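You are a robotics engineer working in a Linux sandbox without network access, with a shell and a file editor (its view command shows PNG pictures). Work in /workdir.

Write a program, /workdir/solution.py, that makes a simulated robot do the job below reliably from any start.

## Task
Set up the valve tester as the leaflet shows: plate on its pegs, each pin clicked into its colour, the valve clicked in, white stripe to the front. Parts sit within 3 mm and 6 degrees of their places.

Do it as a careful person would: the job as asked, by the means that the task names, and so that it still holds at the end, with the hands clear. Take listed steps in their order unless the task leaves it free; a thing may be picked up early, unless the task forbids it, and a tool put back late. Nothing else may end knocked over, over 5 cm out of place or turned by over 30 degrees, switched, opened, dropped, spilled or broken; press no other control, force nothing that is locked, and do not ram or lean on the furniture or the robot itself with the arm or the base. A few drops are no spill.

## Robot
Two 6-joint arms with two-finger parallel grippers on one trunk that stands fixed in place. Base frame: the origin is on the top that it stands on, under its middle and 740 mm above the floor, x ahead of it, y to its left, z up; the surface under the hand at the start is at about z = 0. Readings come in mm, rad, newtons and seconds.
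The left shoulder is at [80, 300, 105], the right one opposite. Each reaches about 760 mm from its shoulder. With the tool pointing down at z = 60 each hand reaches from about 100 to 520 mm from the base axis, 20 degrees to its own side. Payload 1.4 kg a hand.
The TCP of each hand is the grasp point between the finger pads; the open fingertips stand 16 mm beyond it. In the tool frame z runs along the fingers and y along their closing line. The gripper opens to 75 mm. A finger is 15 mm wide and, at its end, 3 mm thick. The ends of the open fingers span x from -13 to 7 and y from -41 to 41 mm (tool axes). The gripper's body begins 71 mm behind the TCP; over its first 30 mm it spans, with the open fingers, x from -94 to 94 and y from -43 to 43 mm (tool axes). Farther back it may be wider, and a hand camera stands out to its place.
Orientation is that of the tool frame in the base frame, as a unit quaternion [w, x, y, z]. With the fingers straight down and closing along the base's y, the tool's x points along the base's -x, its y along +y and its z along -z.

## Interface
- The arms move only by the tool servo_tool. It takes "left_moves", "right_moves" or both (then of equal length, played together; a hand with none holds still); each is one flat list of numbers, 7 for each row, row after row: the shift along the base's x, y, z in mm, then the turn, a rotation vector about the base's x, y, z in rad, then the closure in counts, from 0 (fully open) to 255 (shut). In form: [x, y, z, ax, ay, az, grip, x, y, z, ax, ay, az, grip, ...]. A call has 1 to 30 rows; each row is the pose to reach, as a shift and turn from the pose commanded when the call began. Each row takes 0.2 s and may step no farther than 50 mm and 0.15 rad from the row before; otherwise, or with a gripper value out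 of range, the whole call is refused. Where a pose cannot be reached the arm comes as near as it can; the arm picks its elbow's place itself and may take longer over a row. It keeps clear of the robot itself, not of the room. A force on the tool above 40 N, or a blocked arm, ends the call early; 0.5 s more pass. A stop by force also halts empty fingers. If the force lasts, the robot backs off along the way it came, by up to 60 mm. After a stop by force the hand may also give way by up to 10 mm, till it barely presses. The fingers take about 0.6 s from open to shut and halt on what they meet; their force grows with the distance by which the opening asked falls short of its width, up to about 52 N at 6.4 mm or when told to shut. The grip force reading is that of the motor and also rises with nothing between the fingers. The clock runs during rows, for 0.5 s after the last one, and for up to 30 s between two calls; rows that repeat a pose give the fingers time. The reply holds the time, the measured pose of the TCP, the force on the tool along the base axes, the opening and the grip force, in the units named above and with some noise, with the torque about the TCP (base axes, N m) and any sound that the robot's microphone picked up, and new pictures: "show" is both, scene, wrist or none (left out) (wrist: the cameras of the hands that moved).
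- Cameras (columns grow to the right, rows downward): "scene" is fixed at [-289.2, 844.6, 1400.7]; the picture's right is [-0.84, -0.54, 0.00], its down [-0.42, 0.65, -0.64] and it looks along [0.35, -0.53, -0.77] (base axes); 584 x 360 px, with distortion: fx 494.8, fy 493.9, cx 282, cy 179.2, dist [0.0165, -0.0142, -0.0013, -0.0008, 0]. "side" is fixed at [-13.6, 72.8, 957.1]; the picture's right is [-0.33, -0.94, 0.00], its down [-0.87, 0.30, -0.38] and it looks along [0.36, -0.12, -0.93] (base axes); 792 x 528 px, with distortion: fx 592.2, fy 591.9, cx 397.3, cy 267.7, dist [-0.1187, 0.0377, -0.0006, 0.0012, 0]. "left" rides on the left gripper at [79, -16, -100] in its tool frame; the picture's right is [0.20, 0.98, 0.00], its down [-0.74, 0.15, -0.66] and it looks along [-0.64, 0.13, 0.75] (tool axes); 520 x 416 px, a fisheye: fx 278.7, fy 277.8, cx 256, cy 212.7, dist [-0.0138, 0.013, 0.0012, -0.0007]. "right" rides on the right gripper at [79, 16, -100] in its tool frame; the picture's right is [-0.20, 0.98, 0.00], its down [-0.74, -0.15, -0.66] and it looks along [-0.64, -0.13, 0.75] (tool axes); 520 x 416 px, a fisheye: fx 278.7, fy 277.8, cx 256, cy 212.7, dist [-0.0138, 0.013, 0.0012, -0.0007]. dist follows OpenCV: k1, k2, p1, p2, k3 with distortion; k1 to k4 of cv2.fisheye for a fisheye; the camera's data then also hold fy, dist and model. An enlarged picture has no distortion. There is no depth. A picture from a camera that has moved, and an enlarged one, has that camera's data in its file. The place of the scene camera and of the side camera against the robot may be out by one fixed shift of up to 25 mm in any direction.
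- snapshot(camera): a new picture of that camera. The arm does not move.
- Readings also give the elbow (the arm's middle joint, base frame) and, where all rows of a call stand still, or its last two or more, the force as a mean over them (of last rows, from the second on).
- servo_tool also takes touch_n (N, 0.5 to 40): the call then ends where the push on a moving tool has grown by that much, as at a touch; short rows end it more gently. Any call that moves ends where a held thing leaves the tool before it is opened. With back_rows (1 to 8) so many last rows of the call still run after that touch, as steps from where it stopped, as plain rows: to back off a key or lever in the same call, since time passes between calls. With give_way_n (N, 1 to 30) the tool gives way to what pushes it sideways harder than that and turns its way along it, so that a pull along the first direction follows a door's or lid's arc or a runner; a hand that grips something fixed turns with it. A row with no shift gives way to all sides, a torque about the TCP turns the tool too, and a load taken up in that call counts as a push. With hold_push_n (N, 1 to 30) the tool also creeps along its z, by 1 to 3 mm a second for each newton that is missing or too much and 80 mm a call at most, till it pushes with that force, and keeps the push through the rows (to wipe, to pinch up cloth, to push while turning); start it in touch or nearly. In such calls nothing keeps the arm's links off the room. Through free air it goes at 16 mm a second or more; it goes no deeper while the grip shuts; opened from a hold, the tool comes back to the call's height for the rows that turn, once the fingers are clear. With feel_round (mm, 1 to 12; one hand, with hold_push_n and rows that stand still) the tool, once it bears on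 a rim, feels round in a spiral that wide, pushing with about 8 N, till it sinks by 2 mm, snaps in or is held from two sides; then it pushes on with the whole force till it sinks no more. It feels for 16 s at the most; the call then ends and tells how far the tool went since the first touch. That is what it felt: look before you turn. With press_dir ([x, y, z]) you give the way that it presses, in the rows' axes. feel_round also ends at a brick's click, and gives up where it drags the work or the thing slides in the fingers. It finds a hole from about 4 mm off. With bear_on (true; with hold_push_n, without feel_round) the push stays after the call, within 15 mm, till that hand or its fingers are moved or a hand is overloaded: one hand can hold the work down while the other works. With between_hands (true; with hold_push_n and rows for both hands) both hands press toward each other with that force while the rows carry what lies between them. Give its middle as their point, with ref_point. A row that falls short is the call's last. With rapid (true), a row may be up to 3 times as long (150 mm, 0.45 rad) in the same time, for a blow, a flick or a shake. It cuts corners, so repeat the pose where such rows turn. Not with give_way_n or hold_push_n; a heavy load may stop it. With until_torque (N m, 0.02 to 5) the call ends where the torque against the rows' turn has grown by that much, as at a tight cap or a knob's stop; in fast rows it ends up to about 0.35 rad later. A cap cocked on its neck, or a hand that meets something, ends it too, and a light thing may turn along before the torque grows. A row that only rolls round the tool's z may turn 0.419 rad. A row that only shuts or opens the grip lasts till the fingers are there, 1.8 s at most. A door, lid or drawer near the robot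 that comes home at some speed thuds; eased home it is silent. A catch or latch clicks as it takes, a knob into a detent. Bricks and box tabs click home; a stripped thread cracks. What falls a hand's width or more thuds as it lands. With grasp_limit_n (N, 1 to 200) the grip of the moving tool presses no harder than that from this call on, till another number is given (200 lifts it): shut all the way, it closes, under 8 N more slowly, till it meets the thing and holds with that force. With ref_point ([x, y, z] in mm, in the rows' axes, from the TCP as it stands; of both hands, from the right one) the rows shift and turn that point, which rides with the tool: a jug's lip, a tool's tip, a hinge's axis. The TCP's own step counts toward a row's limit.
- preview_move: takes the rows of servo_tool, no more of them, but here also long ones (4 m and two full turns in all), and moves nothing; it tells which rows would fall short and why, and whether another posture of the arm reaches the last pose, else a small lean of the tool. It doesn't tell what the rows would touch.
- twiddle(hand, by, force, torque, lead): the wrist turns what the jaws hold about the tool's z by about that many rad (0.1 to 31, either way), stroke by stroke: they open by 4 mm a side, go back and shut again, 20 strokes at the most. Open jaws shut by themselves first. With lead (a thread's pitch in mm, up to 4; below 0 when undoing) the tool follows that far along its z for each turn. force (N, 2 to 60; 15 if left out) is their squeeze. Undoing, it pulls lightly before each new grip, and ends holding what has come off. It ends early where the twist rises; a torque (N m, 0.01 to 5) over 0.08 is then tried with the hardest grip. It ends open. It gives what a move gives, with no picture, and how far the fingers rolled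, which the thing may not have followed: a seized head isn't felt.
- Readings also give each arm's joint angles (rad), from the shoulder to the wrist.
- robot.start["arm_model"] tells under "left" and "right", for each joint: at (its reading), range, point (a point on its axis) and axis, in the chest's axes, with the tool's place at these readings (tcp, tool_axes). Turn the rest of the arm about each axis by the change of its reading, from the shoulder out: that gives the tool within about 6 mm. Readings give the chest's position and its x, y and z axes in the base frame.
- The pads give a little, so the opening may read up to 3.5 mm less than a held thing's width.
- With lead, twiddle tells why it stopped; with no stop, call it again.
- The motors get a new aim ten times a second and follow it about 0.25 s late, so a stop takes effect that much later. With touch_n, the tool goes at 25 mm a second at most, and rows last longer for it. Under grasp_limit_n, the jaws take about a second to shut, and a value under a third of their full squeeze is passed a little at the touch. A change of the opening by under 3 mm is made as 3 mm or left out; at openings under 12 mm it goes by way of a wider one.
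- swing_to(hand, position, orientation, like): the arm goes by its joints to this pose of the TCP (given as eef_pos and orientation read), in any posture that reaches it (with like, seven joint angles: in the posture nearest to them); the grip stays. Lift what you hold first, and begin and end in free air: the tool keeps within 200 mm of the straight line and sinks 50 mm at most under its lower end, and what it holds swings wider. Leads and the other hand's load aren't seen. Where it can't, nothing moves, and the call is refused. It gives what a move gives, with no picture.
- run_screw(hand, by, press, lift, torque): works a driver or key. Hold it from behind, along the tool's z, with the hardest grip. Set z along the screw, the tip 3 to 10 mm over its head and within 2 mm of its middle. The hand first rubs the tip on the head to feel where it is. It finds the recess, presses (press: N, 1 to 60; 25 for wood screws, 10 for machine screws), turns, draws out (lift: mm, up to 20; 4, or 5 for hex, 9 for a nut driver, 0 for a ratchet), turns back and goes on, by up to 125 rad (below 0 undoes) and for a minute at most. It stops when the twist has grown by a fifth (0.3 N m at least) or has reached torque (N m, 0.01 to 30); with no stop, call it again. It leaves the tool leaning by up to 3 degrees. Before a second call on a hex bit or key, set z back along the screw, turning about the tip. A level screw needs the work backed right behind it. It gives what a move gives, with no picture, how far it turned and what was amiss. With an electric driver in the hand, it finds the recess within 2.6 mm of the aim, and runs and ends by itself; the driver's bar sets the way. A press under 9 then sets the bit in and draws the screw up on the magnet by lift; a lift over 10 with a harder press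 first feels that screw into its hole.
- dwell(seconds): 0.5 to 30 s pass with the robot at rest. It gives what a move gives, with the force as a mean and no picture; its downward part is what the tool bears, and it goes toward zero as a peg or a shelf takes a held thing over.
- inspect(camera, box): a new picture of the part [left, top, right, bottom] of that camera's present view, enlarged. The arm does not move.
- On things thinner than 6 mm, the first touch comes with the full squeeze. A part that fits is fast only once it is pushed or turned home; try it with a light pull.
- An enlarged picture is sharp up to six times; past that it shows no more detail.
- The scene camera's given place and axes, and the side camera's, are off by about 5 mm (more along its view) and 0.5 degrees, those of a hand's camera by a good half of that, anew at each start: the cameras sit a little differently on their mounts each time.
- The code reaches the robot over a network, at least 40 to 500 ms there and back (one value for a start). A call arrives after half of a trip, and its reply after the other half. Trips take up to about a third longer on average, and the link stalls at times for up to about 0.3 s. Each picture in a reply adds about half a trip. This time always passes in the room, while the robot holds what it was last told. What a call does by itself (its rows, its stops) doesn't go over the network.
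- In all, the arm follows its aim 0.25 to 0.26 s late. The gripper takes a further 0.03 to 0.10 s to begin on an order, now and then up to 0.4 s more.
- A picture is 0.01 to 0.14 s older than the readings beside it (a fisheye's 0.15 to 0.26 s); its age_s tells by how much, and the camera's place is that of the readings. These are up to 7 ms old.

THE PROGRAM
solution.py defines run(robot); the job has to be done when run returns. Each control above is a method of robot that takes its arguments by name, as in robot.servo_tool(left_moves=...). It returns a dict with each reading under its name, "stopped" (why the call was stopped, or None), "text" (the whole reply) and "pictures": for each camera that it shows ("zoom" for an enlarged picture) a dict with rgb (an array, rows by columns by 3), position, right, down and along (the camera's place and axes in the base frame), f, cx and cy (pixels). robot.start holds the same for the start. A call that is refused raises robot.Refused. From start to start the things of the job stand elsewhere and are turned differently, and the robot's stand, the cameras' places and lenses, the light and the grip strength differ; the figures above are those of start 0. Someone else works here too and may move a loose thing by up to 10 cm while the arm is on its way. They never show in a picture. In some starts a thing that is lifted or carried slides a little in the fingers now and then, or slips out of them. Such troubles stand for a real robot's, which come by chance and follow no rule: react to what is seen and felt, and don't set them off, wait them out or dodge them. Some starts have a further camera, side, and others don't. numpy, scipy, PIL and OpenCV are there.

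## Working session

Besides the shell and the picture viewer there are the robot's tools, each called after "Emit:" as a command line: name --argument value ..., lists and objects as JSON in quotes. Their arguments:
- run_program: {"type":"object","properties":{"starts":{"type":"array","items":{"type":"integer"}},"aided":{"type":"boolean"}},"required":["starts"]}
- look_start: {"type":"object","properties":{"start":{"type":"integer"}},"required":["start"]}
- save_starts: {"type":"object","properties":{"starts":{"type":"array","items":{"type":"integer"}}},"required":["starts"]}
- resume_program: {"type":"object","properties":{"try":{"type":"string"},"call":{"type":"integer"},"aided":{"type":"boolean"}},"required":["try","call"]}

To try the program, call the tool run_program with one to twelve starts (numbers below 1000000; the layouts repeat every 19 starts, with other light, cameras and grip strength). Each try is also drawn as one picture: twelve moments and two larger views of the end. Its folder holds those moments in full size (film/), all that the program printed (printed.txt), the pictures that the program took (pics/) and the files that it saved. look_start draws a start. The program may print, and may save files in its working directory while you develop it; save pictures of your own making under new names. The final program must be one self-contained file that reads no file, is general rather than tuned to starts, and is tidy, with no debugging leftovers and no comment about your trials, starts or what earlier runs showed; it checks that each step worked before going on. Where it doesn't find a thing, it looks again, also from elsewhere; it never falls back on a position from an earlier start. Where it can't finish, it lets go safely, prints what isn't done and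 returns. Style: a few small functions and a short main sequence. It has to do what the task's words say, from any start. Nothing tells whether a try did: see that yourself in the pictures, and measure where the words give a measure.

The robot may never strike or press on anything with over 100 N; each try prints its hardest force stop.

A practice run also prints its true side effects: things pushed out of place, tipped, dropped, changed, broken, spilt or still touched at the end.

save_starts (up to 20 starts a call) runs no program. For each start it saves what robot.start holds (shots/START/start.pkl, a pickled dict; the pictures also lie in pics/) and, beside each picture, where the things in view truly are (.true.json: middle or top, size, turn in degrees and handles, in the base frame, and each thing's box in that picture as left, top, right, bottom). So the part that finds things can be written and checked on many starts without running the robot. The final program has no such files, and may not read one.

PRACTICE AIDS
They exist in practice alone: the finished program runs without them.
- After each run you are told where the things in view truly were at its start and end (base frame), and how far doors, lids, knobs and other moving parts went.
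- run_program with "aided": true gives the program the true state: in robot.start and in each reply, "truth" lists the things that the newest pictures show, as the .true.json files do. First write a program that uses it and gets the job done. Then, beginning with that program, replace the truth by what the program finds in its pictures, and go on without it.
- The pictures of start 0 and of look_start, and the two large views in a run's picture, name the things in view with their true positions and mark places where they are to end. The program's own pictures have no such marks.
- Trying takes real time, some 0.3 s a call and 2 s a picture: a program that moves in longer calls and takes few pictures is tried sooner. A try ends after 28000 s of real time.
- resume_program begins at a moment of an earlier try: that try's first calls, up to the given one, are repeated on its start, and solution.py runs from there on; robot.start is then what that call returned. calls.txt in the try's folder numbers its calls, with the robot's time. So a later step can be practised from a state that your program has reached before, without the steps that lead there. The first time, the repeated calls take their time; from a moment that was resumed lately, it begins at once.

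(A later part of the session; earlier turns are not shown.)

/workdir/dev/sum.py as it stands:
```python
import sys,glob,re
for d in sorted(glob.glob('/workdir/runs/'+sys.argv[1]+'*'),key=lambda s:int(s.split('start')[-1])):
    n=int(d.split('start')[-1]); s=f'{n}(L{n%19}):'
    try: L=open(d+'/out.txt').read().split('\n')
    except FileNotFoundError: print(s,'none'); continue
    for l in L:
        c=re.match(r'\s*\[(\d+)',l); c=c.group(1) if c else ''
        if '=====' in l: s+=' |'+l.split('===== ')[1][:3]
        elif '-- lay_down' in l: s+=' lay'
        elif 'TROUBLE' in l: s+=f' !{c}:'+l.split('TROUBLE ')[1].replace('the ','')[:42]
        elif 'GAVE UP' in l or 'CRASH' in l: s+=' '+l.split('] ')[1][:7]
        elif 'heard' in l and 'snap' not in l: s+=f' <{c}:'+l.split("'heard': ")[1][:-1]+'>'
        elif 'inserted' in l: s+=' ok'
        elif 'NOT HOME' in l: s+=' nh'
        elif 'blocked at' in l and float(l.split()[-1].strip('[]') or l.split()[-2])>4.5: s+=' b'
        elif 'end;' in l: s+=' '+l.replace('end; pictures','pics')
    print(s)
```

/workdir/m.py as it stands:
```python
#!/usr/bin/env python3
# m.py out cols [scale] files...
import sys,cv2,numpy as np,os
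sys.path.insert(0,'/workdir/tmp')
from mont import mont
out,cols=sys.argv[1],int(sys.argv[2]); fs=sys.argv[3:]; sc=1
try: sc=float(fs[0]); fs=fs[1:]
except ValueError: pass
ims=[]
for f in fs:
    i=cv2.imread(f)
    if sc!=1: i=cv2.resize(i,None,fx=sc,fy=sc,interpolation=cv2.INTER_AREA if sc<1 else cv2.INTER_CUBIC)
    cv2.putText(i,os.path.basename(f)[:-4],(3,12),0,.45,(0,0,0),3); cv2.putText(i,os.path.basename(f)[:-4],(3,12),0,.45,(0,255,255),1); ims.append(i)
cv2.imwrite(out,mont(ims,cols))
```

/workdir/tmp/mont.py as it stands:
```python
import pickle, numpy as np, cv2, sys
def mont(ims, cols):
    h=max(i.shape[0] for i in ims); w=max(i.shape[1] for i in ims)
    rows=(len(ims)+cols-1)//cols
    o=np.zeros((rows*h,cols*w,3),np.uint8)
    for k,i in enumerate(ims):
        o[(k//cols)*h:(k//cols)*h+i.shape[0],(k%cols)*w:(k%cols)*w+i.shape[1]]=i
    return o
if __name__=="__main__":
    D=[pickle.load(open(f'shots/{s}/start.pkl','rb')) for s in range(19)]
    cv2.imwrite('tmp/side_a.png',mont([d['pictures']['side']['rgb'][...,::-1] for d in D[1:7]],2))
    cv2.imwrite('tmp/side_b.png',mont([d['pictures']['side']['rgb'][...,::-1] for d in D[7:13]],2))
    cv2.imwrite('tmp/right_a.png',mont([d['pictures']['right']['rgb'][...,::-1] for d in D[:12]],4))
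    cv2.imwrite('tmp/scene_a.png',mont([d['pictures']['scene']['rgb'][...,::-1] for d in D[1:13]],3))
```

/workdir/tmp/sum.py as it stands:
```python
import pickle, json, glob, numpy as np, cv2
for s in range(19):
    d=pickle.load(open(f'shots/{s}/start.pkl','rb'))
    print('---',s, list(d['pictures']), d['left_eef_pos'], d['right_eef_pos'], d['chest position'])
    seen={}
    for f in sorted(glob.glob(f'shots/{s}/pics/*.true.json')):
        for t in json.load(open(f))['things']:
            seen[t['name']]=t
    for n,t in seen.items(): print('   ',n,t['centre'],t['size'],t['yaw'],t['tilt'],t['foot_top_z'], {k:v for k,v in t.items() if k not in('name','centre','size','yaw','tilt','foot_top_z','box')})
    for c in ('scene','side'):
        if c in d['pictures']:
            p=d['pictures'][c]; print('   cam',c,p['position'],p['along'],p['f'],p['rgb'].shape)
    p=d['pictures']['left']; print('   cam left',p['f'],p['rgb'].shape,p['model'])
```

Emit:
run_program --starts '[152,153,154,159,162,163,164,166,168,169]'

```text
start 152: the program ran to its end; ended at 916 s after 630 calls; force stops 1, the hardest at 40 N; side effects: none; picture: runs/020_start152/film.png
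truly, at the start (base frame, mm): punched test plate middle [353.0, 255.0, 21.0], turned -70.0 degrees; red pin middle [283.0, -239.0, 17.0], turned 102.0 degrees; blue pin middle [342.0, -280.0, 34.0], turned -90.0 degrees; black pin middle [292.0, -305.0, 34.0], turned -90.0 degrees; green pin middle [278.0, -204.0, 17.0], turned 35.0 degrees; yellow pin middle [342.0, -230.0, 34.0], turned -90.0 degrees; red based valve middle [422.0, -250.0, 67.0], turned -65.0 degrees; card valve tester middle [362.0, -25.0, 58.0], turned -90.0 degrees; blue job board middle [357.0, -25.0, 16.0], turned -90.0 degrees; valve tester leaflet middle [619.0, 1.0, 133.0], turned -92.0 degrees
truly, at the end (base frame, mm): punched test plate middle [324.0, -25.0, 105.0], turned -90.0 degrees; red pin middle [350.0, 40.0, 101.0], turned -150.0 degrees; blue pin middle [298.0, 14.0, 101.0], turned -75.0 degrees; black pin middle [298.0, -38.0, 101.0], turned -89.0 degrees; green pin middle [350.0, -64.0, 101.0], turned -112.0 degrees; yellow pin middle [298.0, -90.0, 101.0], turned -89.0 degrees; red based valve middle [412.0, -103.0, 135.0], turned -90.0 degrees; card valve tester middle [362.0, -25.0, 58.0], turned -90.0 degrees; blue job board middle [357.0, -25.0, 16.0], turned -90.0 degrees
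Setback: the right arm stopped: stopped in row 1 (right hand): the force on the tool passed its limit at 40 N (the readings are from after the stop); the commanded pose is now the measured one.

start 153: the program ran to its end; ended at 1385 s after 790 calls; force stops 0; side effects: none; picture: runs/020_start153/film.png
truly, at the start (base frame, mm): punched test plate middle [346.0, 301.0, 21.0], turned 148.0 degrees; red pin middle [292.0, -205.0, 34.0], turned -90.0 degrees; blue pin middle [325.0, -223.0, 17.0], turned 4.0 degrees; black pin middle [292.0, -255.0, 34.0], turned -90.0 degrees; green pin middle [283.0, -134.0, 17.0], turned -2.0 degrees; yellow pin middle [321.0, -179.0, 17.0], turned -95.0 degrees; red based valve middle [422.0, -200.0, 67.0], turned -65.0 degrees; card valve tester middle [362.0, 25.0, 58.0], turned -90.0 degrees; blue job board middle [357.0, 25.0, 16.0], turned -90.0 degrees; valve tester leaflet middle [627.0, 41.0, 133.0], turned -90.0 degrees
truly, at the end (base frame, mm): punched test plate middle [325.0, 26.0, 105.0], turned -90.0 degrees; red pin middle [351.0, 91.0, 101.0], turned -61.0 degrees; blue pin middle [299.0, 65.0, 101.0], turned 166.0 degrees; black pin middle [299.0, 13.0, 101.0], turned -91.0 degrees; green pin middle [351.0, -13.0, 101.0], turned -128.0 degrees; yellow pin middle [299.0, -39.0, 101.0], turned 145.0 degrees; red based valve middle [413.0, -53.0, 135.0], turned -90.0 degrees; card valve tester middle [363.0, 26.0, 58.0], turned -90.0 degrees; blue job board middle [357.0, 25.0, 16.0], turned -90.0 degrees; valve tester leaflet middle [627.0, 41.0, 133.0], turned -90.0 degrees
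Setback: the plate is not where it was.

start 154: the program ran to its end; ended at 1235 s after 679 calls; force stops 0; side effects: none; picture: runs/020_start154/film.png
truly, at the start (base frame, mm): punched test plate middle [357.0, 187.0, 21.0], turned -86.0 degrees; red pin middle [292.0, -305.0, 34.0], turned -90.0 degrees; blue pin middle [353.0, -341.0, 17.0], turned 115.0 degrees; black pin middle [277.0, -334.0, 17.0], turned -56.0 degrees; green pin middle [282.0, -277.0, 17.0], turned 27.0 degrees; yellow pin middle [342.0, -280.0, 34.0], turned -90.0 degrees; red based valve middle [422.0, -302.0, 67.0], turned -64.0 degrees; card valve tester middle [362.0, -75.0, 58.0], turned -90.0 degrees; blue job board middle [357.0, -75.0, 16.0], turned -90.0 degrees; valve tester leaflet middle [622.0, -90.0, 133.0], turned -91.0 degrees
truly, at the end (base frame, mm): punched test plate middle [324.0, -75.0, 105.0], turned -90.0 degrees; red pin middle [350.0, -10.0, 101.0], turned -89.0 degrees; blue pin middle [298.0, -36.0, 101.0], turned -57.0 degrees; black pin middle [298.0, -88.0, 101.0], turned 170.0 degrees; green pin middle [350.0, -114.0, 101.0], turned 101.0 degrees; yellow pin middle [298.0, -140.0, 101.0], turned -89.0 degrees; red based valve middle [412.0, -153.0, 135.0], turned -90.0 degrees; card valve tester middle [362.0, -75.0, 58.0], turned -90.0 degrees; blue job board middle [357.0, -75.0, 16.0], turned -90.0 degrees; valve tester leaflet middle [622.0, -90.0, 133.0], turned -91.0 degrees
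Setback: the blue pin is not where it was.
Setback: the blue pin is not where it was.
Setback: the blue pin is not where it was.

start 159: the program ran to its end; ended at 873 s after 682 calls; force stops 0; side effects: none; picture: runs/020_start159/film.png
truly, at the start (base frame, mm): punched test plate middle [307.0, 287.0, 21.0], turned -86.0 degrees; red pin middle [242.0, -205.0, 34.0], turned -90.0 degrees; blue pin middle [292.0, -230.0, 34.0], turned -90.0 degrees; black pin middle [242.0, -255.0, 34.0], turned -90.0 degrees; green pin middle [242.0, -155.0, 34.0], turned -90.0 degrees; yellow pin middle [278.0, -187.0, 17.0], turned -35.0 degrees; red based valve middle [372.0, -200.0, 67.0], turned -65.0 degrees; card valve tester middle [312.0, 25.0, 58.0], turned -90.0 degrees; valve tester leaflet middle [575.0, 49.0, 133.0], turned -89.0 degrees; blue job board middle [307.0, 25.0, 16.0], turned -90.0 degrees
truly, at the end (base frame, mm): punched test plate middle [274.0, 25.0, 105.0], turned -90.0 degrees; red pin middle [300.0, 90.0, 101.0], turned -43.0 degrees; blue pin middle [248.0, 64.0, 101.0], turned -43.0 degrees; black pin middle [248.0, 12.0, 101.0], turned -60.0 degrees; green pin middle [300.0, -14.0, 101.0], turned -73.0 degrees; yellow pin middle [248.0, -40.0, 101.0], turned -138.0 degrees; red based valve middle [362.0, -53.0, 135.0], turned -90.0 degrees; card valve tester middle [312.0, 25.0, 58.0], turned -90.0 degrees; blue job board middle [307.0, 25.0, 16.0], turned -90.0 degrees; valve tester leaflet middle [575.0, 49.0, 133.0], turned -89.0 degrees

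start 162: the program ran to its end; ended at 854 s after 600 calls; force stops 0; side effects: none; picture: runs/020_start162/film.png
truly, at the start (base frame, mm): punched test plate middle [307.0, 237.0, 21.0], turned -86.0 degrees; red pin middle [257.0, -243.0, 17.0], turned 128.0 degrees; blue pin middle [276.0, -284.0, 17.0], turned -32.0 degrees; black pin middle [242.0, -305.0, 34.0], turned -90.0 degrees; green pin middle [242.0, -205.0, 34.0], turned -90.0 degrees; yellow pin middle [292.0, -230.0, 34.0], turned -90.0 degrees; red based valve middle [372.0, -250.0, 67.0], turned -65.0 degrees; card valve tester middle [312.0, -25.0, 58.0], turned -90.0 degrees; blue job board middle [307.0, -25.0, 16.0], turned -90.0 degrees; valve tester leaflet middle [563.0, -28.0, 133.0], turned -91.0 degrees
truly, at the end (base frame, mm): punched test plate middle [274.0, -25.0, 105.0], turned -90.0 degrees; red pin middle [259.0, -239.0, 17.0], turned 93.0 degrees; blue pin middle [248.0, 14.0, 101.0], turned -47.0 degrees; black pin middle [248.0, -38.0, 101.0], turned -119.0 degrees; green pin middle [300.0, -64.0, 101.0], turned -90.0 degrees; yellow pin middle [248.0, -90.0, 101.0], turned -75.0 degrees; red based valve middle [362.0, -103.0, 135.0], turned -90.0 degrees; card valve tester middle [312.0, -25.0, 58.0], turned -90.0 degrees; blue job board middle [307.0, -25.0, 16.0], turned -90.0 degrees; valve tester leaflet middle [563.0, -28.0, 133.0], turned -91.0 degrees
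Setback: the blue pin is not where it was.
Setback: a move of the right arm was refused: row 1 steps farther than a row can; nothing moved.
Setback: the red pin cannot reach its place in this grip.
Setback: the red pin cannot reach its place in this grip.
Setback: the right hand cannot reach down.
Setback: the right hand cannot reach down.

start 163: the program ran to its end; ended at 933 s after 555 calls; force stops 0; side effects: none; picture: runs/020_start163/film.png
truly, at the start (base frame, mm): punched test plate middle [357.0, 187.0, 21.0], turned -86.0 degrees; red pin middle [292.0, -305.0, 34.0], turned -90.0 degrees; blue pin middle [342.0, -330.0, 34.0], turned -90.0 degrees; black pin middle [299.0, -336.0, 17.0], turned 33.0 degrees; green pin middle [302.0, -266.0, 17.0], turned -9.0 degrees; yellow pin middle [342.0, -280.0, 34.0], turned -90.0 degrees; red based valve middle [422.0, -302.0, 67.0], turned -66.0 degrees; card valve tester middle [362.0, -75.0, 58.0], turned -90.0 degrees; blue job board middle [357.0, -75.0, 16.0], turned -90.0 degrees; valve tester leaflet middle [614.0, -49.0, 133.0], turned -90.0 degrees
truly, at the end (base frame, mm): punched test plate middle [324.0, -75.0, 105.0], turned -90.0 degrees; red pin middle [350.0, -10.0, 101.0], turned -90.0 degrees; blue pin middle [298.0, -36.0, 101.0], turned -89.0 degrees; black pin middle [298.0, -88.0, 101.0], turned 146.0 degrees; green pin middle [350.0, -114.0, 101.0], turned 168.0 degrees; yellow pin middle [298.0, -140.0, 101.0], turned -89.0 degrees; red based valve middle [412.0, -153.0, 135.0], turned -90.0 degrees; card valve tester middle [362.0, -75.0, 58.0], turned -90.0 degrees; blue job board middle [357.0, -75.0, 16.0], turned -90.0 degrees; valve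 tester leaflet middle [614.0, -49.0, 133.0], turned -90.0 degrees

start 164: the program ran to its end; ended at 924 s after 686 calls; force stops 0; side effects: none; picture: runs/020_start164/film.png
truly, at the start (base frame, mm): punched test plate middle [307.0, 287.0, 21.0], turned -86.0 degrees; red pin middle [242.0, -205.0, 34.0], turned -90.0 degrees; blue pin middle [276.0, -245.0, 17.0], turned 36.0 degrees; black pin middle [227.0, -264.0, 17.0], turned -102.0 degrees; green pin middle [242.0, -155.0, 34.0], turned -90.0 degrees; yellow pin middle [292.0, -180.0, 34.0], turned -90.0 degrees; red based valve middle [372.0, -200.0, 67.0], turned -65.0 degrees; card valve tester middle [312.0, 25.0, 58.0], turned -90.0 degrees; valve tester leaflet middle [564.0, 50.0, 133.0], turned -91.0 degrees; blue job board middle [307.0, 25.0, 16.0], turned -90.0 degrees
truly, at the end (base frame, mm): punched test plate middle [274.0, 25.0, 105.0], turned -90.0 degrees; red pin middle [300.0, 90.0, 101.0], turned -91.0 degrees; blue pin middle [248.0, 64.0, 101.0], turned -165.0 degrees; black pin middle [248.0, 12.0, 101.0], turned -100.0 degrees; green pin middle [300.0, -14.0, 101.0], turned -76.0 degrees; yellow pin middle [248.0, -40.0, 101.0], turned -76.0 degrees; red based valve middle [362.0, -53.0, 135.0], turned -90.0 degrees; card valve tester middle [312.0, 25.0, 58.0], turned -90.0 degrees; blue job board middle [307.0, 25.0, 16.0], turned -90.0 degrees; valve tester leaflet middle [564.0, 50.0, 133.0], turned -91.0 degrees
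Setback: the plate is not where it was.

start 166: the program ran to its end; ended at 1699 s after 1358 calls; force stops 0; side effects: none; picture: runs/020_start166/film.png
truly, at the start (base frame, mm): punched test plate middle [294.0, 288.0, 21.0], turned -168.0 degrees; red pin middle [242.0, -205.0, 34.0], turned -90.0 degrees; blue pin middle [292.0, -230.0, 34.0], turned -90.0 degrees; black pin middle [259.0, -258.0, 17.0], turned 6.0 degrees; green pin middle [264.0, -140.0, 17.0], turned 21.0 degrees; yellow pin middle [292.0, -180.0, 34.0], turned -90.0 degrees; red based valve middle [372.0, -200.0, 67.0], turned -65.0 degrees; card valve tester middle [312.0, 25.0, 58.0], turned -90.0 degrees; blue job board middle [307.0, 25.0, 16.0], turned -90.0 degrees; valve tester leaflet middle [563.0, 0.0, 133.0], turned -89.0 degrees
truly, at the end (base frame, mm): punched test plate middle [274.0, 25.0, 105.0], turned -90.0 degrees; red pin middle [300.0, 90.0, 101.0], turned -91.0 degrees; blue pin middle [248.0, 64.0, 101.0], turned -90.0 degrees; black pin middle [127.0, 1.0, 6.0], turned -81.0 degrees; green pin middle [300.0, -14.0, 101.0], turned -9.0 degrees; yellow pin middle [248.0, -40.0, 101.0], turned -58.0 degrees; red based valve middle [362.0, -53.0, 135.0], turned -90.0 degrees; card valve tester middle [312.0, 25.0, 58.0], turned -90.0 degrees; blue job board middle [307.0, 25.0, 16.0], turned -90.0 degrees; valve tester leaflet middle [563.0, 0.0, 133.0], turned -89.0 degrees
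Setback: the green pin is not where it was.
Setback: the black pin does not find its way in.
Setback: the right arm stopped: stopped in row 3 (right hand): the held thing left the tool; the commanded pose is now the measured one.
Setback: the black pin is not to be seen.
Setback: the black pin is not between the fingers.
Setback: no grip reaches the black pin.

start 168: the program ran to its end; ended at 868 s after 525 calls; force stops 0; side effects: none; picture: runs/020_start168/film.png
truly, at the start (base frame, mm): punched test plate middle [357.0, 237.0, 21.0], turned -86.0 degrees; red pin middle [292.0, -255.0, 34.0], turned -90.0 degrees; blue pin middle [342.0, -280.0, 34.0], turned -90.0 degrees; black pin middle [310.0, -288.0, 17.0], turned 37.0 degrees; green pin middle [292.0, -205.0, 34.0], turned -90.0 degrees; yellow pin middle [354.0, -240.0, 17.0], turned 124.0 degrees; red based valve middle [422.0, -250.0, 67.0], turned -65.0 degrees; card valve tester middle [362.0, -25.0, 58.0], turned -90.0 degrees; blue job board middle [357.0, -25.0, 16.0], turned -90.0 degrees; valve tester leaflet middle [625.0, -35.0, 133.0], turned -90.0 degrees
truly, at the end (base frame, mm): punched test plate middle [324.0, -25.0, 105.0], turned -90.0 degrees; red pin middle [350.0, 40.0, 101.0], turned -90.0 degrees; blue pin middle [298.0, 14.0, 101.0], turned -75.0 degrees; black pin middle [298.0, -38.0, 101.0], turned 80.0 degrees; green pin middle [350.0, -64.0, 101.0], turned -91.0 degrees; yellow pin middle [298.0, -90.0, 101.0], turned 169.0 degrees; red based valve middle [412.0, -103.0, 135.0], turned -90.0 degrees; card valve tester middle [362.0, -25.0, 58.0], turned -90.0 degrees; blue job board middle [357.0, -25.0, 16.0], turned -90.0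 degrees; valve tester leaflet middle [625.0, -35.0, 133.0], turned -90.0 degrees

start 169: the program ran to its end; ended at 903 s after 586 calls; force stops 0; side effects: none; picture: runs/020_start169/film.png
truly, at the start (base frame, mm): punched test plate middle [357.0, 337.0, 21.0], turned -86.0 degrees; red pin middle [292.0, -155.0, 34.0], turned -90.0 degrees; blue pin middle [324.0, -168.0, 17.0], turned 20.0 degrees; black pin middle [292.0, -205.0, 34.0], turned -90.0 degrees; green pin middle [276.0, -120.0, 17.0], turned 10.0 degrees; yellow pin middle [342.0, -130.0, 34.0], turned -90.0 degrees; red based valve middle [422.0, -150.0, 67.0], turned -65.0 degrees; card valve tester middle [362.0, 75.0, 58.0], turned -90.0 degrees; blue job board middle [357.0, 75.0, 16.0], turned -90.0 degrees; valve tester leaflet middle [623.0, 90.0, 133.0], turned -91.0 degrees
truly, at the end (base frame, mm): punched test plate middle [324.0, 75.0, 105.0], turned -90.0 degrees; red pin middle [350.0, 140.0, 101.0], turned -46.0 degrees; blue pin middle [298.0, 114.0, 101.0], turned 164.0 degrees; black pin middle [298.0, 62.0, 101.0], turned -60.0 degrees; green pin middle [350.0, 36.0, 101.0], turned 173.0 degrees; yellow pin middle [298.0, 10.0, 101.0], turned -76.0 degrees; red based valve middle [412.0, -3.0, 135.0], turned -90.0 degrees; card valve tester middle [362.0, 75.0, 58.0], turned -90.0 degrees; blue job board middle [357.0, 75.0, 16.0], turned -90.0 degrees; valve tester leaflet middle [623.0, 90.0, 133.0], turned -91.0 degrees
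```

```bash
cd /workdir && python3 dev/sum.py 020 | cut -c1-700; sed -n '/===== blue/,/===== yellow/p' runs/020_start162/out.txt | grep -v -E "better|preview refuses" | cut -c1-200 | head -120
```

```text
152(L0): |pla ok |blu ok |red lay nh ok |yel ok |gre !378:right arm stopped: stopped in row 1 (right lay ok |bla ok |val ok [630 916s] pics 137 cpu 118
153(L1): |pla !57:plate is not where it was ok |blu lay nh ok |red ok |yel lay nh ok |gre lay nh ok |bla ok |val ok [790 1385s] pics 179 cpu 161
154(L2): |pla ok |blu !95:blue pin is not where it was !113:blue pin is not where it was !131:blue pin is not where it was lay nh ok |red ok |yel ok |gre lay nh ok |bla nh ok |val ok [679 1235s] pics 163 cpu 150
159(L7): |pla ok |blu ok |red b ok |yel lay b nh ok |gre ok |bla ok |val ok [682 873s] pics 150 cpu 111
162(L10): |pla ok |blu lay nh !209:blue pin is not where it was ok |red lay !295:a move of right arm was refused: row 1 ste !300:red pin cannot reach its place in this gri !304:red pin cannot reach its place in this gri lay !337:right hand cannot reach down !360:right hand cannot reach down GAVE UP |yel ok |gre ok |bla ok |val ok [599 854s] pics 124 cpu 132
163(L11): |pla ok |blu ok |red ok |yel ok |gre lay nh ok |bla lay nh ok |val ok [555 933s] pics 144 cpu 122
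164(L12): |pla !55:plate is not where it was ok |blu nh ok |red ok |yel ok |gre ok |bla lay nh ok |val ok [686 924s] pics 154 cpu 127
166(L14): |pla ok |blu ok |red ok |yel ok |gre lay !512:green pin is not where it was lay nh ok |bla b b b b !993:black pin does not find its way in b !1027:right arm stopped: stopped in row 3 (right lay nh !1258:black pin is not to be seen !1287:black pin is not between fingers !1310:no grip reaches black pin GAVE UP |val ok [1358 1699s] pics 205 cpu 186
168(L16): |pla ok |blu ok |red ok |yel lay nh ok |gre ok |bla nh ok |val ok [525 868s] pics 136 cpu 112
169(L17): |pla ok |blu lay nh ok |red b ok |yel ok |gre lay nh ok |bla ok |val ok [586 903s] pics 153 cpu 127
[96 167s] ===== blue pin
[101 182s]   STUDY blue pin v31 0.78 [ 272.  -287.8   16.3] z-axis [  6. 100.   0.] hd 87
[101 182s] plan blue pin 5.4s right tool z [ -1. -26. -97.] x [  6.  96. -26.] grip [-12.   -0.  -12.8] rest [ 266.2 -333.6   17. ]
[101 182s] -- pick
   [102 194s] r n3 [0. 0. 0.]  pos [ 260.5 -319.5  130.9] F [1.2 0.2 0.7] w 20.6  
[108 206s]   fit pick [33] 0.63 moved [-0.7  1.5 -0.3 -0.   0.   0.9]
[111 209s]   fit pick [34] 0.58 moved [-0.2  0.5 -0.2  0.   0.  -0.3]
   [115 214s] r n3 [0. 0. 0.]  pos [ 276.7 -299.2   29. ] F [0.1 0.6 6.1] w 2.4  
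[116 216s] -- lay_down
[122 233s] -- let_go
   [123 235s] r n3 [0. 0. 0.]  pos [ 273.1 -321.1   29.2] F [-0.5 -0.3 -0.3] w 13.4  
   [127 247s] r n3 [0. 0. 0.]  pos [ 242.6 -334.7  137.9] F [0.2 0.3 1.4] w 74.9  
[130 252s]   STUDY blue pin v35 0.82 [ 263.9 -336.2   15.2] z-axis [   1. -100.    0.] hd -90
[130 252s] plan blue pin 0.8s right tool z [ -0.  54. -84.] x [-1. 84. 54.] grip [-11.7   0.   20.6] rest None
[130 252s] -- pick
   [131 258s] r n3 [0. 0. 0.]  pos [ 267.3 -369.1  130.9] F [-1.   0.5 -2.5] w 21.1  
[135 267s]   fit pick [37] 0.75 moved [-0.3  3.4  0.2 -0.   0.   0.4]
[138 269s]   fit pick [38] 0.74 moved [-0.9  0.8  0.2  0.  -0.  -0.9]
   [143 275s] r n3 [0. 0. 0.]  pos [ 268.1 -357.3   29.9] F [0.6 0.1 4.9] w 11.0  
[144 277s] -- insert
   [146 283s] l n3 [0. 0. 0.]  pos [235.8 124.2 203. ] F [2.  1.4 1.1] w 74.6  
[155 298s]   fit measure ['l41 0.99 [ 0.3 -0.8 -0.2]', 'r42 0.99 [ 0.7  0.3 -0.3]'] 0.65 moved [-0.2 -0.8 -0.2  0.1 -0.4 -0.1]
[155 298s]      off [ 0.1 -1.1 31.3  0.3 -0.7 -0. ]
[155 298s] -- line_up
[159 301s]   fit measure ['l43 0.97 [-0.3  0.5  0.1]', 44] 0.65 moved [-0.6 -0.6 -0.3 -0.   0.1  0. ]
[159 301s]      off [-1.3 -1.5 19.7 -0.1  0.1  0. ]
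[163 305s]   fit measure ['l45 0.99 [ 0.2 -0.7 -0.3]', 'r46 0.99 [ 0.5 -0.8  0.1]'] 0.66 moved [ 0.3  0.4  0.1  0.1 -0.1  0. ]
[163 305s]      off [-0.6  0.6 22.5  0.1  0.1 -0.1]
[174 315s]   fit measure ['l47 0.91 [ 0.5 -0.7 -0.5]', 48] 0.41 moved [ 0.   0.1 -0.1  0.2 -0.2  0. ]
[174 315s]      off [ 0.3  0.7  4.  -0.4 -0.2 -0.1]
[174 315s] -- let_go
   [175 317s] r n3 [0. 0. 0.]  pos [237.8  11.3 128.6] F [-0.5  0.1  0.5] w 22.1  
[178 319s]   fit in_place [49, 50] 0.63 moved [ 0.2  0.4  5.4  0.1 -0.  -0. ]
[178 319s] NOT HOME  [ 0.2  0.4  5.4 -0.1  0.2  0. ]
[184 332s]   STUDY blue pin v51 0.50 [241.1  16.  103.3] z-axis [  0.   0. 100.] hd 46
[199 332s] plan blue pin 0.6s left tool z [-11. -41. -91.] x [ 23.  88. -42.] grip [ 3.6  2.1 25. ] rest None
[199 332s] -- pick
   [200 342s] l n3 [0. 0. 0.]  pos [247.1  23.1 224.6] F [-0.2  1.5  0.1] w 20.4  
[204 350s]   fit pick [53] 0.19 moved [-0.5  0.1  0.  -0.  -0.  -0. ]
[209 356s]   fit pick [54] 0.18 moved [-0.6  1.  -0.3 -0.  -0.  -0. ]
[209 356s] TROUBLE the blue pin is not where it was
[209 356s] -- back_off
   [214 370s] l n3 [0. 0. 0.]  pos [243.3  44.9 221.6] F [-0.9  3.3 -3.2] w 74.6  
[217 373s]   STUDY blue pin v55 0.45 [241.   15.4 103.4] z-axis [  0.   0. 100.] hd 46
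[232 373s] plan blue pin 0.6s left tool z [-15. -56. -82.] x [ 20.  79. -58.] grip [ 5.2  3.  24.5] rest None
[232 373s] -- pick
   [233 382s] l n3 [0. 0. 0.]  pos [266.9  20.4 207.3] F [-4.   2.4 -2.5] w 20.4  
[237 386s]   fit pick [57] 0.34 moved [-1.7  0.1  0.2 -0.  -0.  -0. ]
[240 389s]   fit pick [58] 0.45 moved [-1.  -0.8  0.5  0.  -0.  -0. ]
   [243 393s] l n3 [0. 0. 0.]  pos [243.3  14.1 136.5] F [ 3.2 -1.5  1.2] w 11.0  
[244 395s] -- insert
   [246 401s] r n3 [0. 0. 0.]  pos [ 263.5 -140.5  224.6] F [ 0.5 -1.3  0.2] w 74.9  
[254 412s]   fit measure ['r61 0.99 [ 0.   0.9 -0.2]', 'l62 0.97 [ 0.2  1.1 -0.1]'] 0.55 moved [ 0.5  0.  -0.7  0.1 -0.2  0. ]
[254 412s]      off [ 0.4 -0.9 31.4 -0.  -0.3  0.1]
[254 412s] -- line_up
[258 414s]   fit measure ['r63 0.99 [ 0.   0.9 -0.4]', 'l64 0.97 [-0.1  0.1  0.2]'] 0.58 moved [-0.1  0.   0.   0.1  0.1 -0. ]
[258 414s]      off [ 0.2  0.2 21.8  0.7  0.3 -0.1]
   [265 422s] l n6 [-23.6  36.4 -42.8]  pos [236.8   8.5 128.8] F [-1.1 -1.9 12.7] w 11.0  {'heard': 'snap'}
[266 424s] -- let_go
   [267 426s] l n3 [0. 0. 0.]  pos [239.3   7.9 131.4] F [-1.3  1.3  1.1] w 22.1  
[270 428s]   fit in_place [65, 66] 0.42 moved [ 0.1 -0.5 -0.3  0.2  0.  -0. ]
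[270 428s] inserted snap [ 0.1 -0.4 -0.3  0.2  0.  -0. ]
[270 428s] ===== red pin
[275 445s]   STUDY red pin v67 0.69 [ 249.8 -240.6   17.1] z-axis [100.   5.  -0.] hd 3
[281 445s] plan red pin 4.7s right tool z [ 48.  15. -87.] x [-83. -26. -50.] grip [-11.9  -1.8  10.4] rest [ 190.3 -234.3   17. ]
[281 445s] -- pick
   [282 455s] r n3 [0. 0. 0.]  pos [ 272.8 -265.    98.7] F [-2.2  1.4 -1.4] w 20.4  
[287 464s]   fit pick [69] 0.66 moved [-1.7  1.3 -0.4 -0.   0.   0. ]
[290 467s]   fit pick [70] 0.49 moved [ 0.2 -0.1 -0.3 -0.   0.  -0.1]
   [293 470s] r n3 [0. 0. 0.]  pos [ 264.6 -236.    31.5] F [-2.   0.5  2.9] w 10.8  
   [294 472s] r n8 [-0.1 -0.  38. ]  pos [ 262.5 -238.3   48.3] F [ 2.6 -0.4 -1.2] w 10.8  {'proached as far as the arm can': "row 6 (row 6: the arm would meet the robot's body; short by 7.0 mm and 0.
[294 472s] -- lay_down
   [295 473s] r n8 [-0. -0. 72.]  pos [ 262.7 -238.6   48.4] F [ 0.1 -1.  -1.9] w 10.8  {'proached as far as the arm can': "row 1 (row 1: the arm would meet the robot's body; short by 10.0 mm and 0.0 
[295 473s] TROUBLE a move of the right arm was refused: row 1 steps farther than a row can; nothing moved
[295 473s] -- back_off
   [296 474s] r n7 [-0. -0. 30.]  pos [ 262.7 -238.6   48.5] F [ 0.1  0.  -1.9] w 10.8  {'proached as far as the arm can': "row 1 (row 1: the arm would meet the robot's body; short by 5.0 mm and 0.0 r
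[300 481s] -- insert
[300 481s] TROUBLE the red pin cannot reach its place in this grip
[300 481s] -- back_off
[304 486s] -- insert
[304 486s] TROUBLE the red pin cannot reach its place in this grip
[304 486s] -- back_off
[306 489s] -- lay_down
[317 502s] -- let_go
   [318 503s] r n3 [0. 0. 0.]  pos [ 266.7 -233.7   29.2] F [-4.6  0.7 13.6] w 21.8  
   [323 515s] r n3 [0. 0. 0.]  pos [ 226.3 -240.6  148.6] F [1.1 1.3 2.3] w 74.9  
[326 520s]   STUDY red pin v71 0.75 [ 252.1 -238.8   16.6] z-axis [100.   6.  -0.] hd 3
[331 520s] plan red pin 4.8s right tool z [ 47.  16. -87.] x [-82. -27. -50.] grip [-11.9  -1.8   6.4] rest [ 391.4 -357.5   17. ]
[331 520s] -- pick
   [332 530s] r n3 [0. 0. 0.]  pos [ 236.  -260.7  116.6] F [-2.3  0.6 -1.4] w 21.1  
   [335 535s] r n4 [ -0.6  -0.8 -10.6]  pos [ 265.3 -238.7   67. ] F [-0.9  0.3  2. ] w 21.1  {'proached as far as the arm can': "row 3 (row 3: the arm would meet the robot's body; short by 5.0 mm and
   [336 536s] r n3 [-0.7 -0.6 -7.7]  pos [ 265.2 -238.7   66.9] F [-0.1  0.7  1.5] w 21.1  {'proached as far as the arm can': "row 1 (row 1: the arm would meet the robot's body; short by 4.0 mm and 0.
   [337 537s] r n3 [-0.6 -0.6 -7.6]  pos [ 265.2 -238.8   66.8] F [-0.2  0.2  2.1] w 21.1  {'proached as far as the arm can': "row 1 (row 1: the arm would meet the robot's body; short by 4.0 mm and 0.
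[337 537s] TROUBLE the right hand cannot reach down
[337 537s] -- back_off
   [343 548s] r n3 [0. 0. 0.]  pos [ 253.5 -254.4  153.3] F [ 2.7 -0.6  2. ] w 74.9  
[346 554s]   STUDY red pin v73 0.78 [ 251.9 -239.    16.6] z-axis [100.   6.  -0.] hd 4
[354 554s] plan red pin 3.4s right tool z [ 47.  16. -87.] x [-82. -28. -50.] grip [-11.9  -1.8   6.4] rest [ 190.3 -234.3   17. ]
[354 554s] -- pick
   [355 564s] r n3 [0. 0. 0.]  pos [ 276.6 -254.3  114.3] F [-1.3  1.2 -2.3] w 21.1  
   [358 572s] r n4 [ -1.4  -0.4 -10.5]  pos [ 265.6 -239.2   66.6] F [-0.4  0.4  2.3] w 21.1  {'proached as far as the arm can': "row 3 (row 3: the arm would meet the robot's body; short by 6.0 mm and
   [359 572s] r n3 [-1.2 -0.3 -7.4]  pos [ 265.5 -239.2   66.6] F [-1.   0.8  2.6] w 21.1  {'proached as far as the arm can': "row 1 (row 1: the arm would meet the robot's body; short by 4.0 mm and 0.
   [360 573s] r n3 [-1.1 -0.3 -7.4]  pos [ 265.5 -239.2   66.5] F [-0.5  1.2  2. ] w 21.1  {'proached as far as the arm can': "row 1 (row 1: the arm would meet the robot's body; short by 4.0 mm and 0.
[360 573s] TROUBLE the right hand cannot reach down
[360 573s] GAVE UP red pin
[360 573s] -- back_off
[364 580s] ===== yellow pin
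```

```bash
cd /workdir && sed -n '/===== blue/,/-- lay_down/p' runs/020_start154/out.txt | grep -v -E "better|preview refuses" | cut -c1-170 | head -50; ./m.py tmp/a.png 3 0.8 runs/020_start162/o051.jpg runs/020_start162/o053.jpg runs/020_start162/o054.jpg runs/020_start154/o031.jpg runs/020_start154/o033.jpg runs/020_start154/o036.jpg
```

```text
[80 179s] ===== blue pin
[86 195s]   STUDY blue pin v30 0.73 [ 357.7 -335.1   16.6] z-axis [-90. -43.   0.] hd -154
[86 195s]   seen black pin v30 0.45 [ 344.4 -325.6   30.3] z-axis [  0.   0. 100.] hd -0
[86 195s] plan blue pin 2.5s right tool z [ 58.  28. -77.] x [-69. -33. -64.] grip [-11.1  -0.   35.3] rest [ 372.7 -328.6   17. ]
[86 195s] -- pick
   [87 204s] r n3 [0. 0. 0.]  pos [ 343.7 -350.7  130. ] F [-0.2  0.5  0.4] w 21.1  
[92 212s]   fit pick [32] 0.21 moved [-0.1  0.8  0.1  0.  -0.  -0.2]
[95 216s]   fit pick [33] 0.12 moved [ 0.7 -2.1  0.1  0.  -0.   2.2]
[95 216s] TROUBLE the blue pin is not where it was
[95 216s] -- back_off
   [100 228s] r n3 [0. 0. 0.]  pos [ 343.4 -362.4  135.4] F [0.3 0.7 1.8] w 75.0  
[104 237s]   STUDY blue pin v34 0.71 [ 357.5 -335.4   16.6] z-axis [-90. -44.   0.] hd -154
[104 237s] plan blue pin 3.9s right tool z [ 58.  28. -77.] x [-69. -33. -64.] grip [-11.1  -0.   35.3] rest [ 372.7 -328.6   17. ]
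[104 237s] -- pick
   [105 248s] r n3 [0. 0. 0.]  pos [ 339.2 -341.6  111.4] F [-3.9 -0.2 -0.7] w 20.9  
[110 260s]   fit pick [36] 0.31 moved [-0.3  0.9 -0.1 -0.   0.  -0.1]
[113 263s]   fit pick [37] 0.12 moved [ 0.9 -1.1  0.2 -0.   0.   1.4]
[113 263s] TROUBLE the blue pin is not where it was
[113 263s] -- back_off
   [118 277s] r n3 [0. 0. 0.]  pos [ 351.7 -363.   115.7] F [1.1 0.9 1.5] w 75.0  
[121 282s]   STUDY blue pin v38 0.66 [ 357.4 -334.8   16.9] z-axis [-90. -43.  -0.] hd -154
[121 282s] plan blue pin 3.3s right tool z [ 58.  28. -77.] x [-69. -33. -64.] grip [-11.1  -0.   35.3] rest [ 473.1 -352.1   17. ]
[121 282s] -- pick
   [122 292s] r n3 [0. 0. 0.]  pos [ 337.9 -351.2  140.8] F [ 3.  -1.6  2.6] w 21.3  
[126 298s]   fit pick [40] 0.26 moved [-0.7  0.7 -0.1  0.  -0.  -0.1]
[131 306s]   fit pick [41] 0.13 moved [-0.9  1.6 -0.1  0.  -0.   2.9]
[131 306s] TROUBLE the blue pin is not where it was
[131 306s] -- back_off
   [136 320s] r n3 [0. 0. 0.]  pos [ 364.  -355.3  118.9] F [-0.1  0.5  1.5] w 74.8  
[139 328s]   STUDY blue pin v42 0.74 [ 358.3 -334.2   16.6] z-axis [-90. -43.  -0.] hd -154
[139 328s] plan blue pin 3.2s right tool z [ 38.  33. -87.] x [-66. -56. -50.] grip [-11.9   1.8  30.6] rest [ 348.5 -379.    17. ]
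[139 328s] -- pick
   [140 339s] r n3 [0. 0. 0.]  pos [ 332.6 -336.1  113.2] F [ 1.7 -1.1 -0.2] w 20.9  
[145 349s]   fit pick [44] 0.45 moved [ 0.1  0.8 -0.1 -0.   0.   0.3]
[148 353s]   fit pick [45] 0.40 moved [-0.5  1.1 -0.2 -0.   0.   0.2]
   [151 358s] r n3 [0. 0. 0.]  pos [ 333.3 -353.8   27.5] F [ 0.6 -1.6  2. ] w 11.0  
[152 360s] -- lay_down
```

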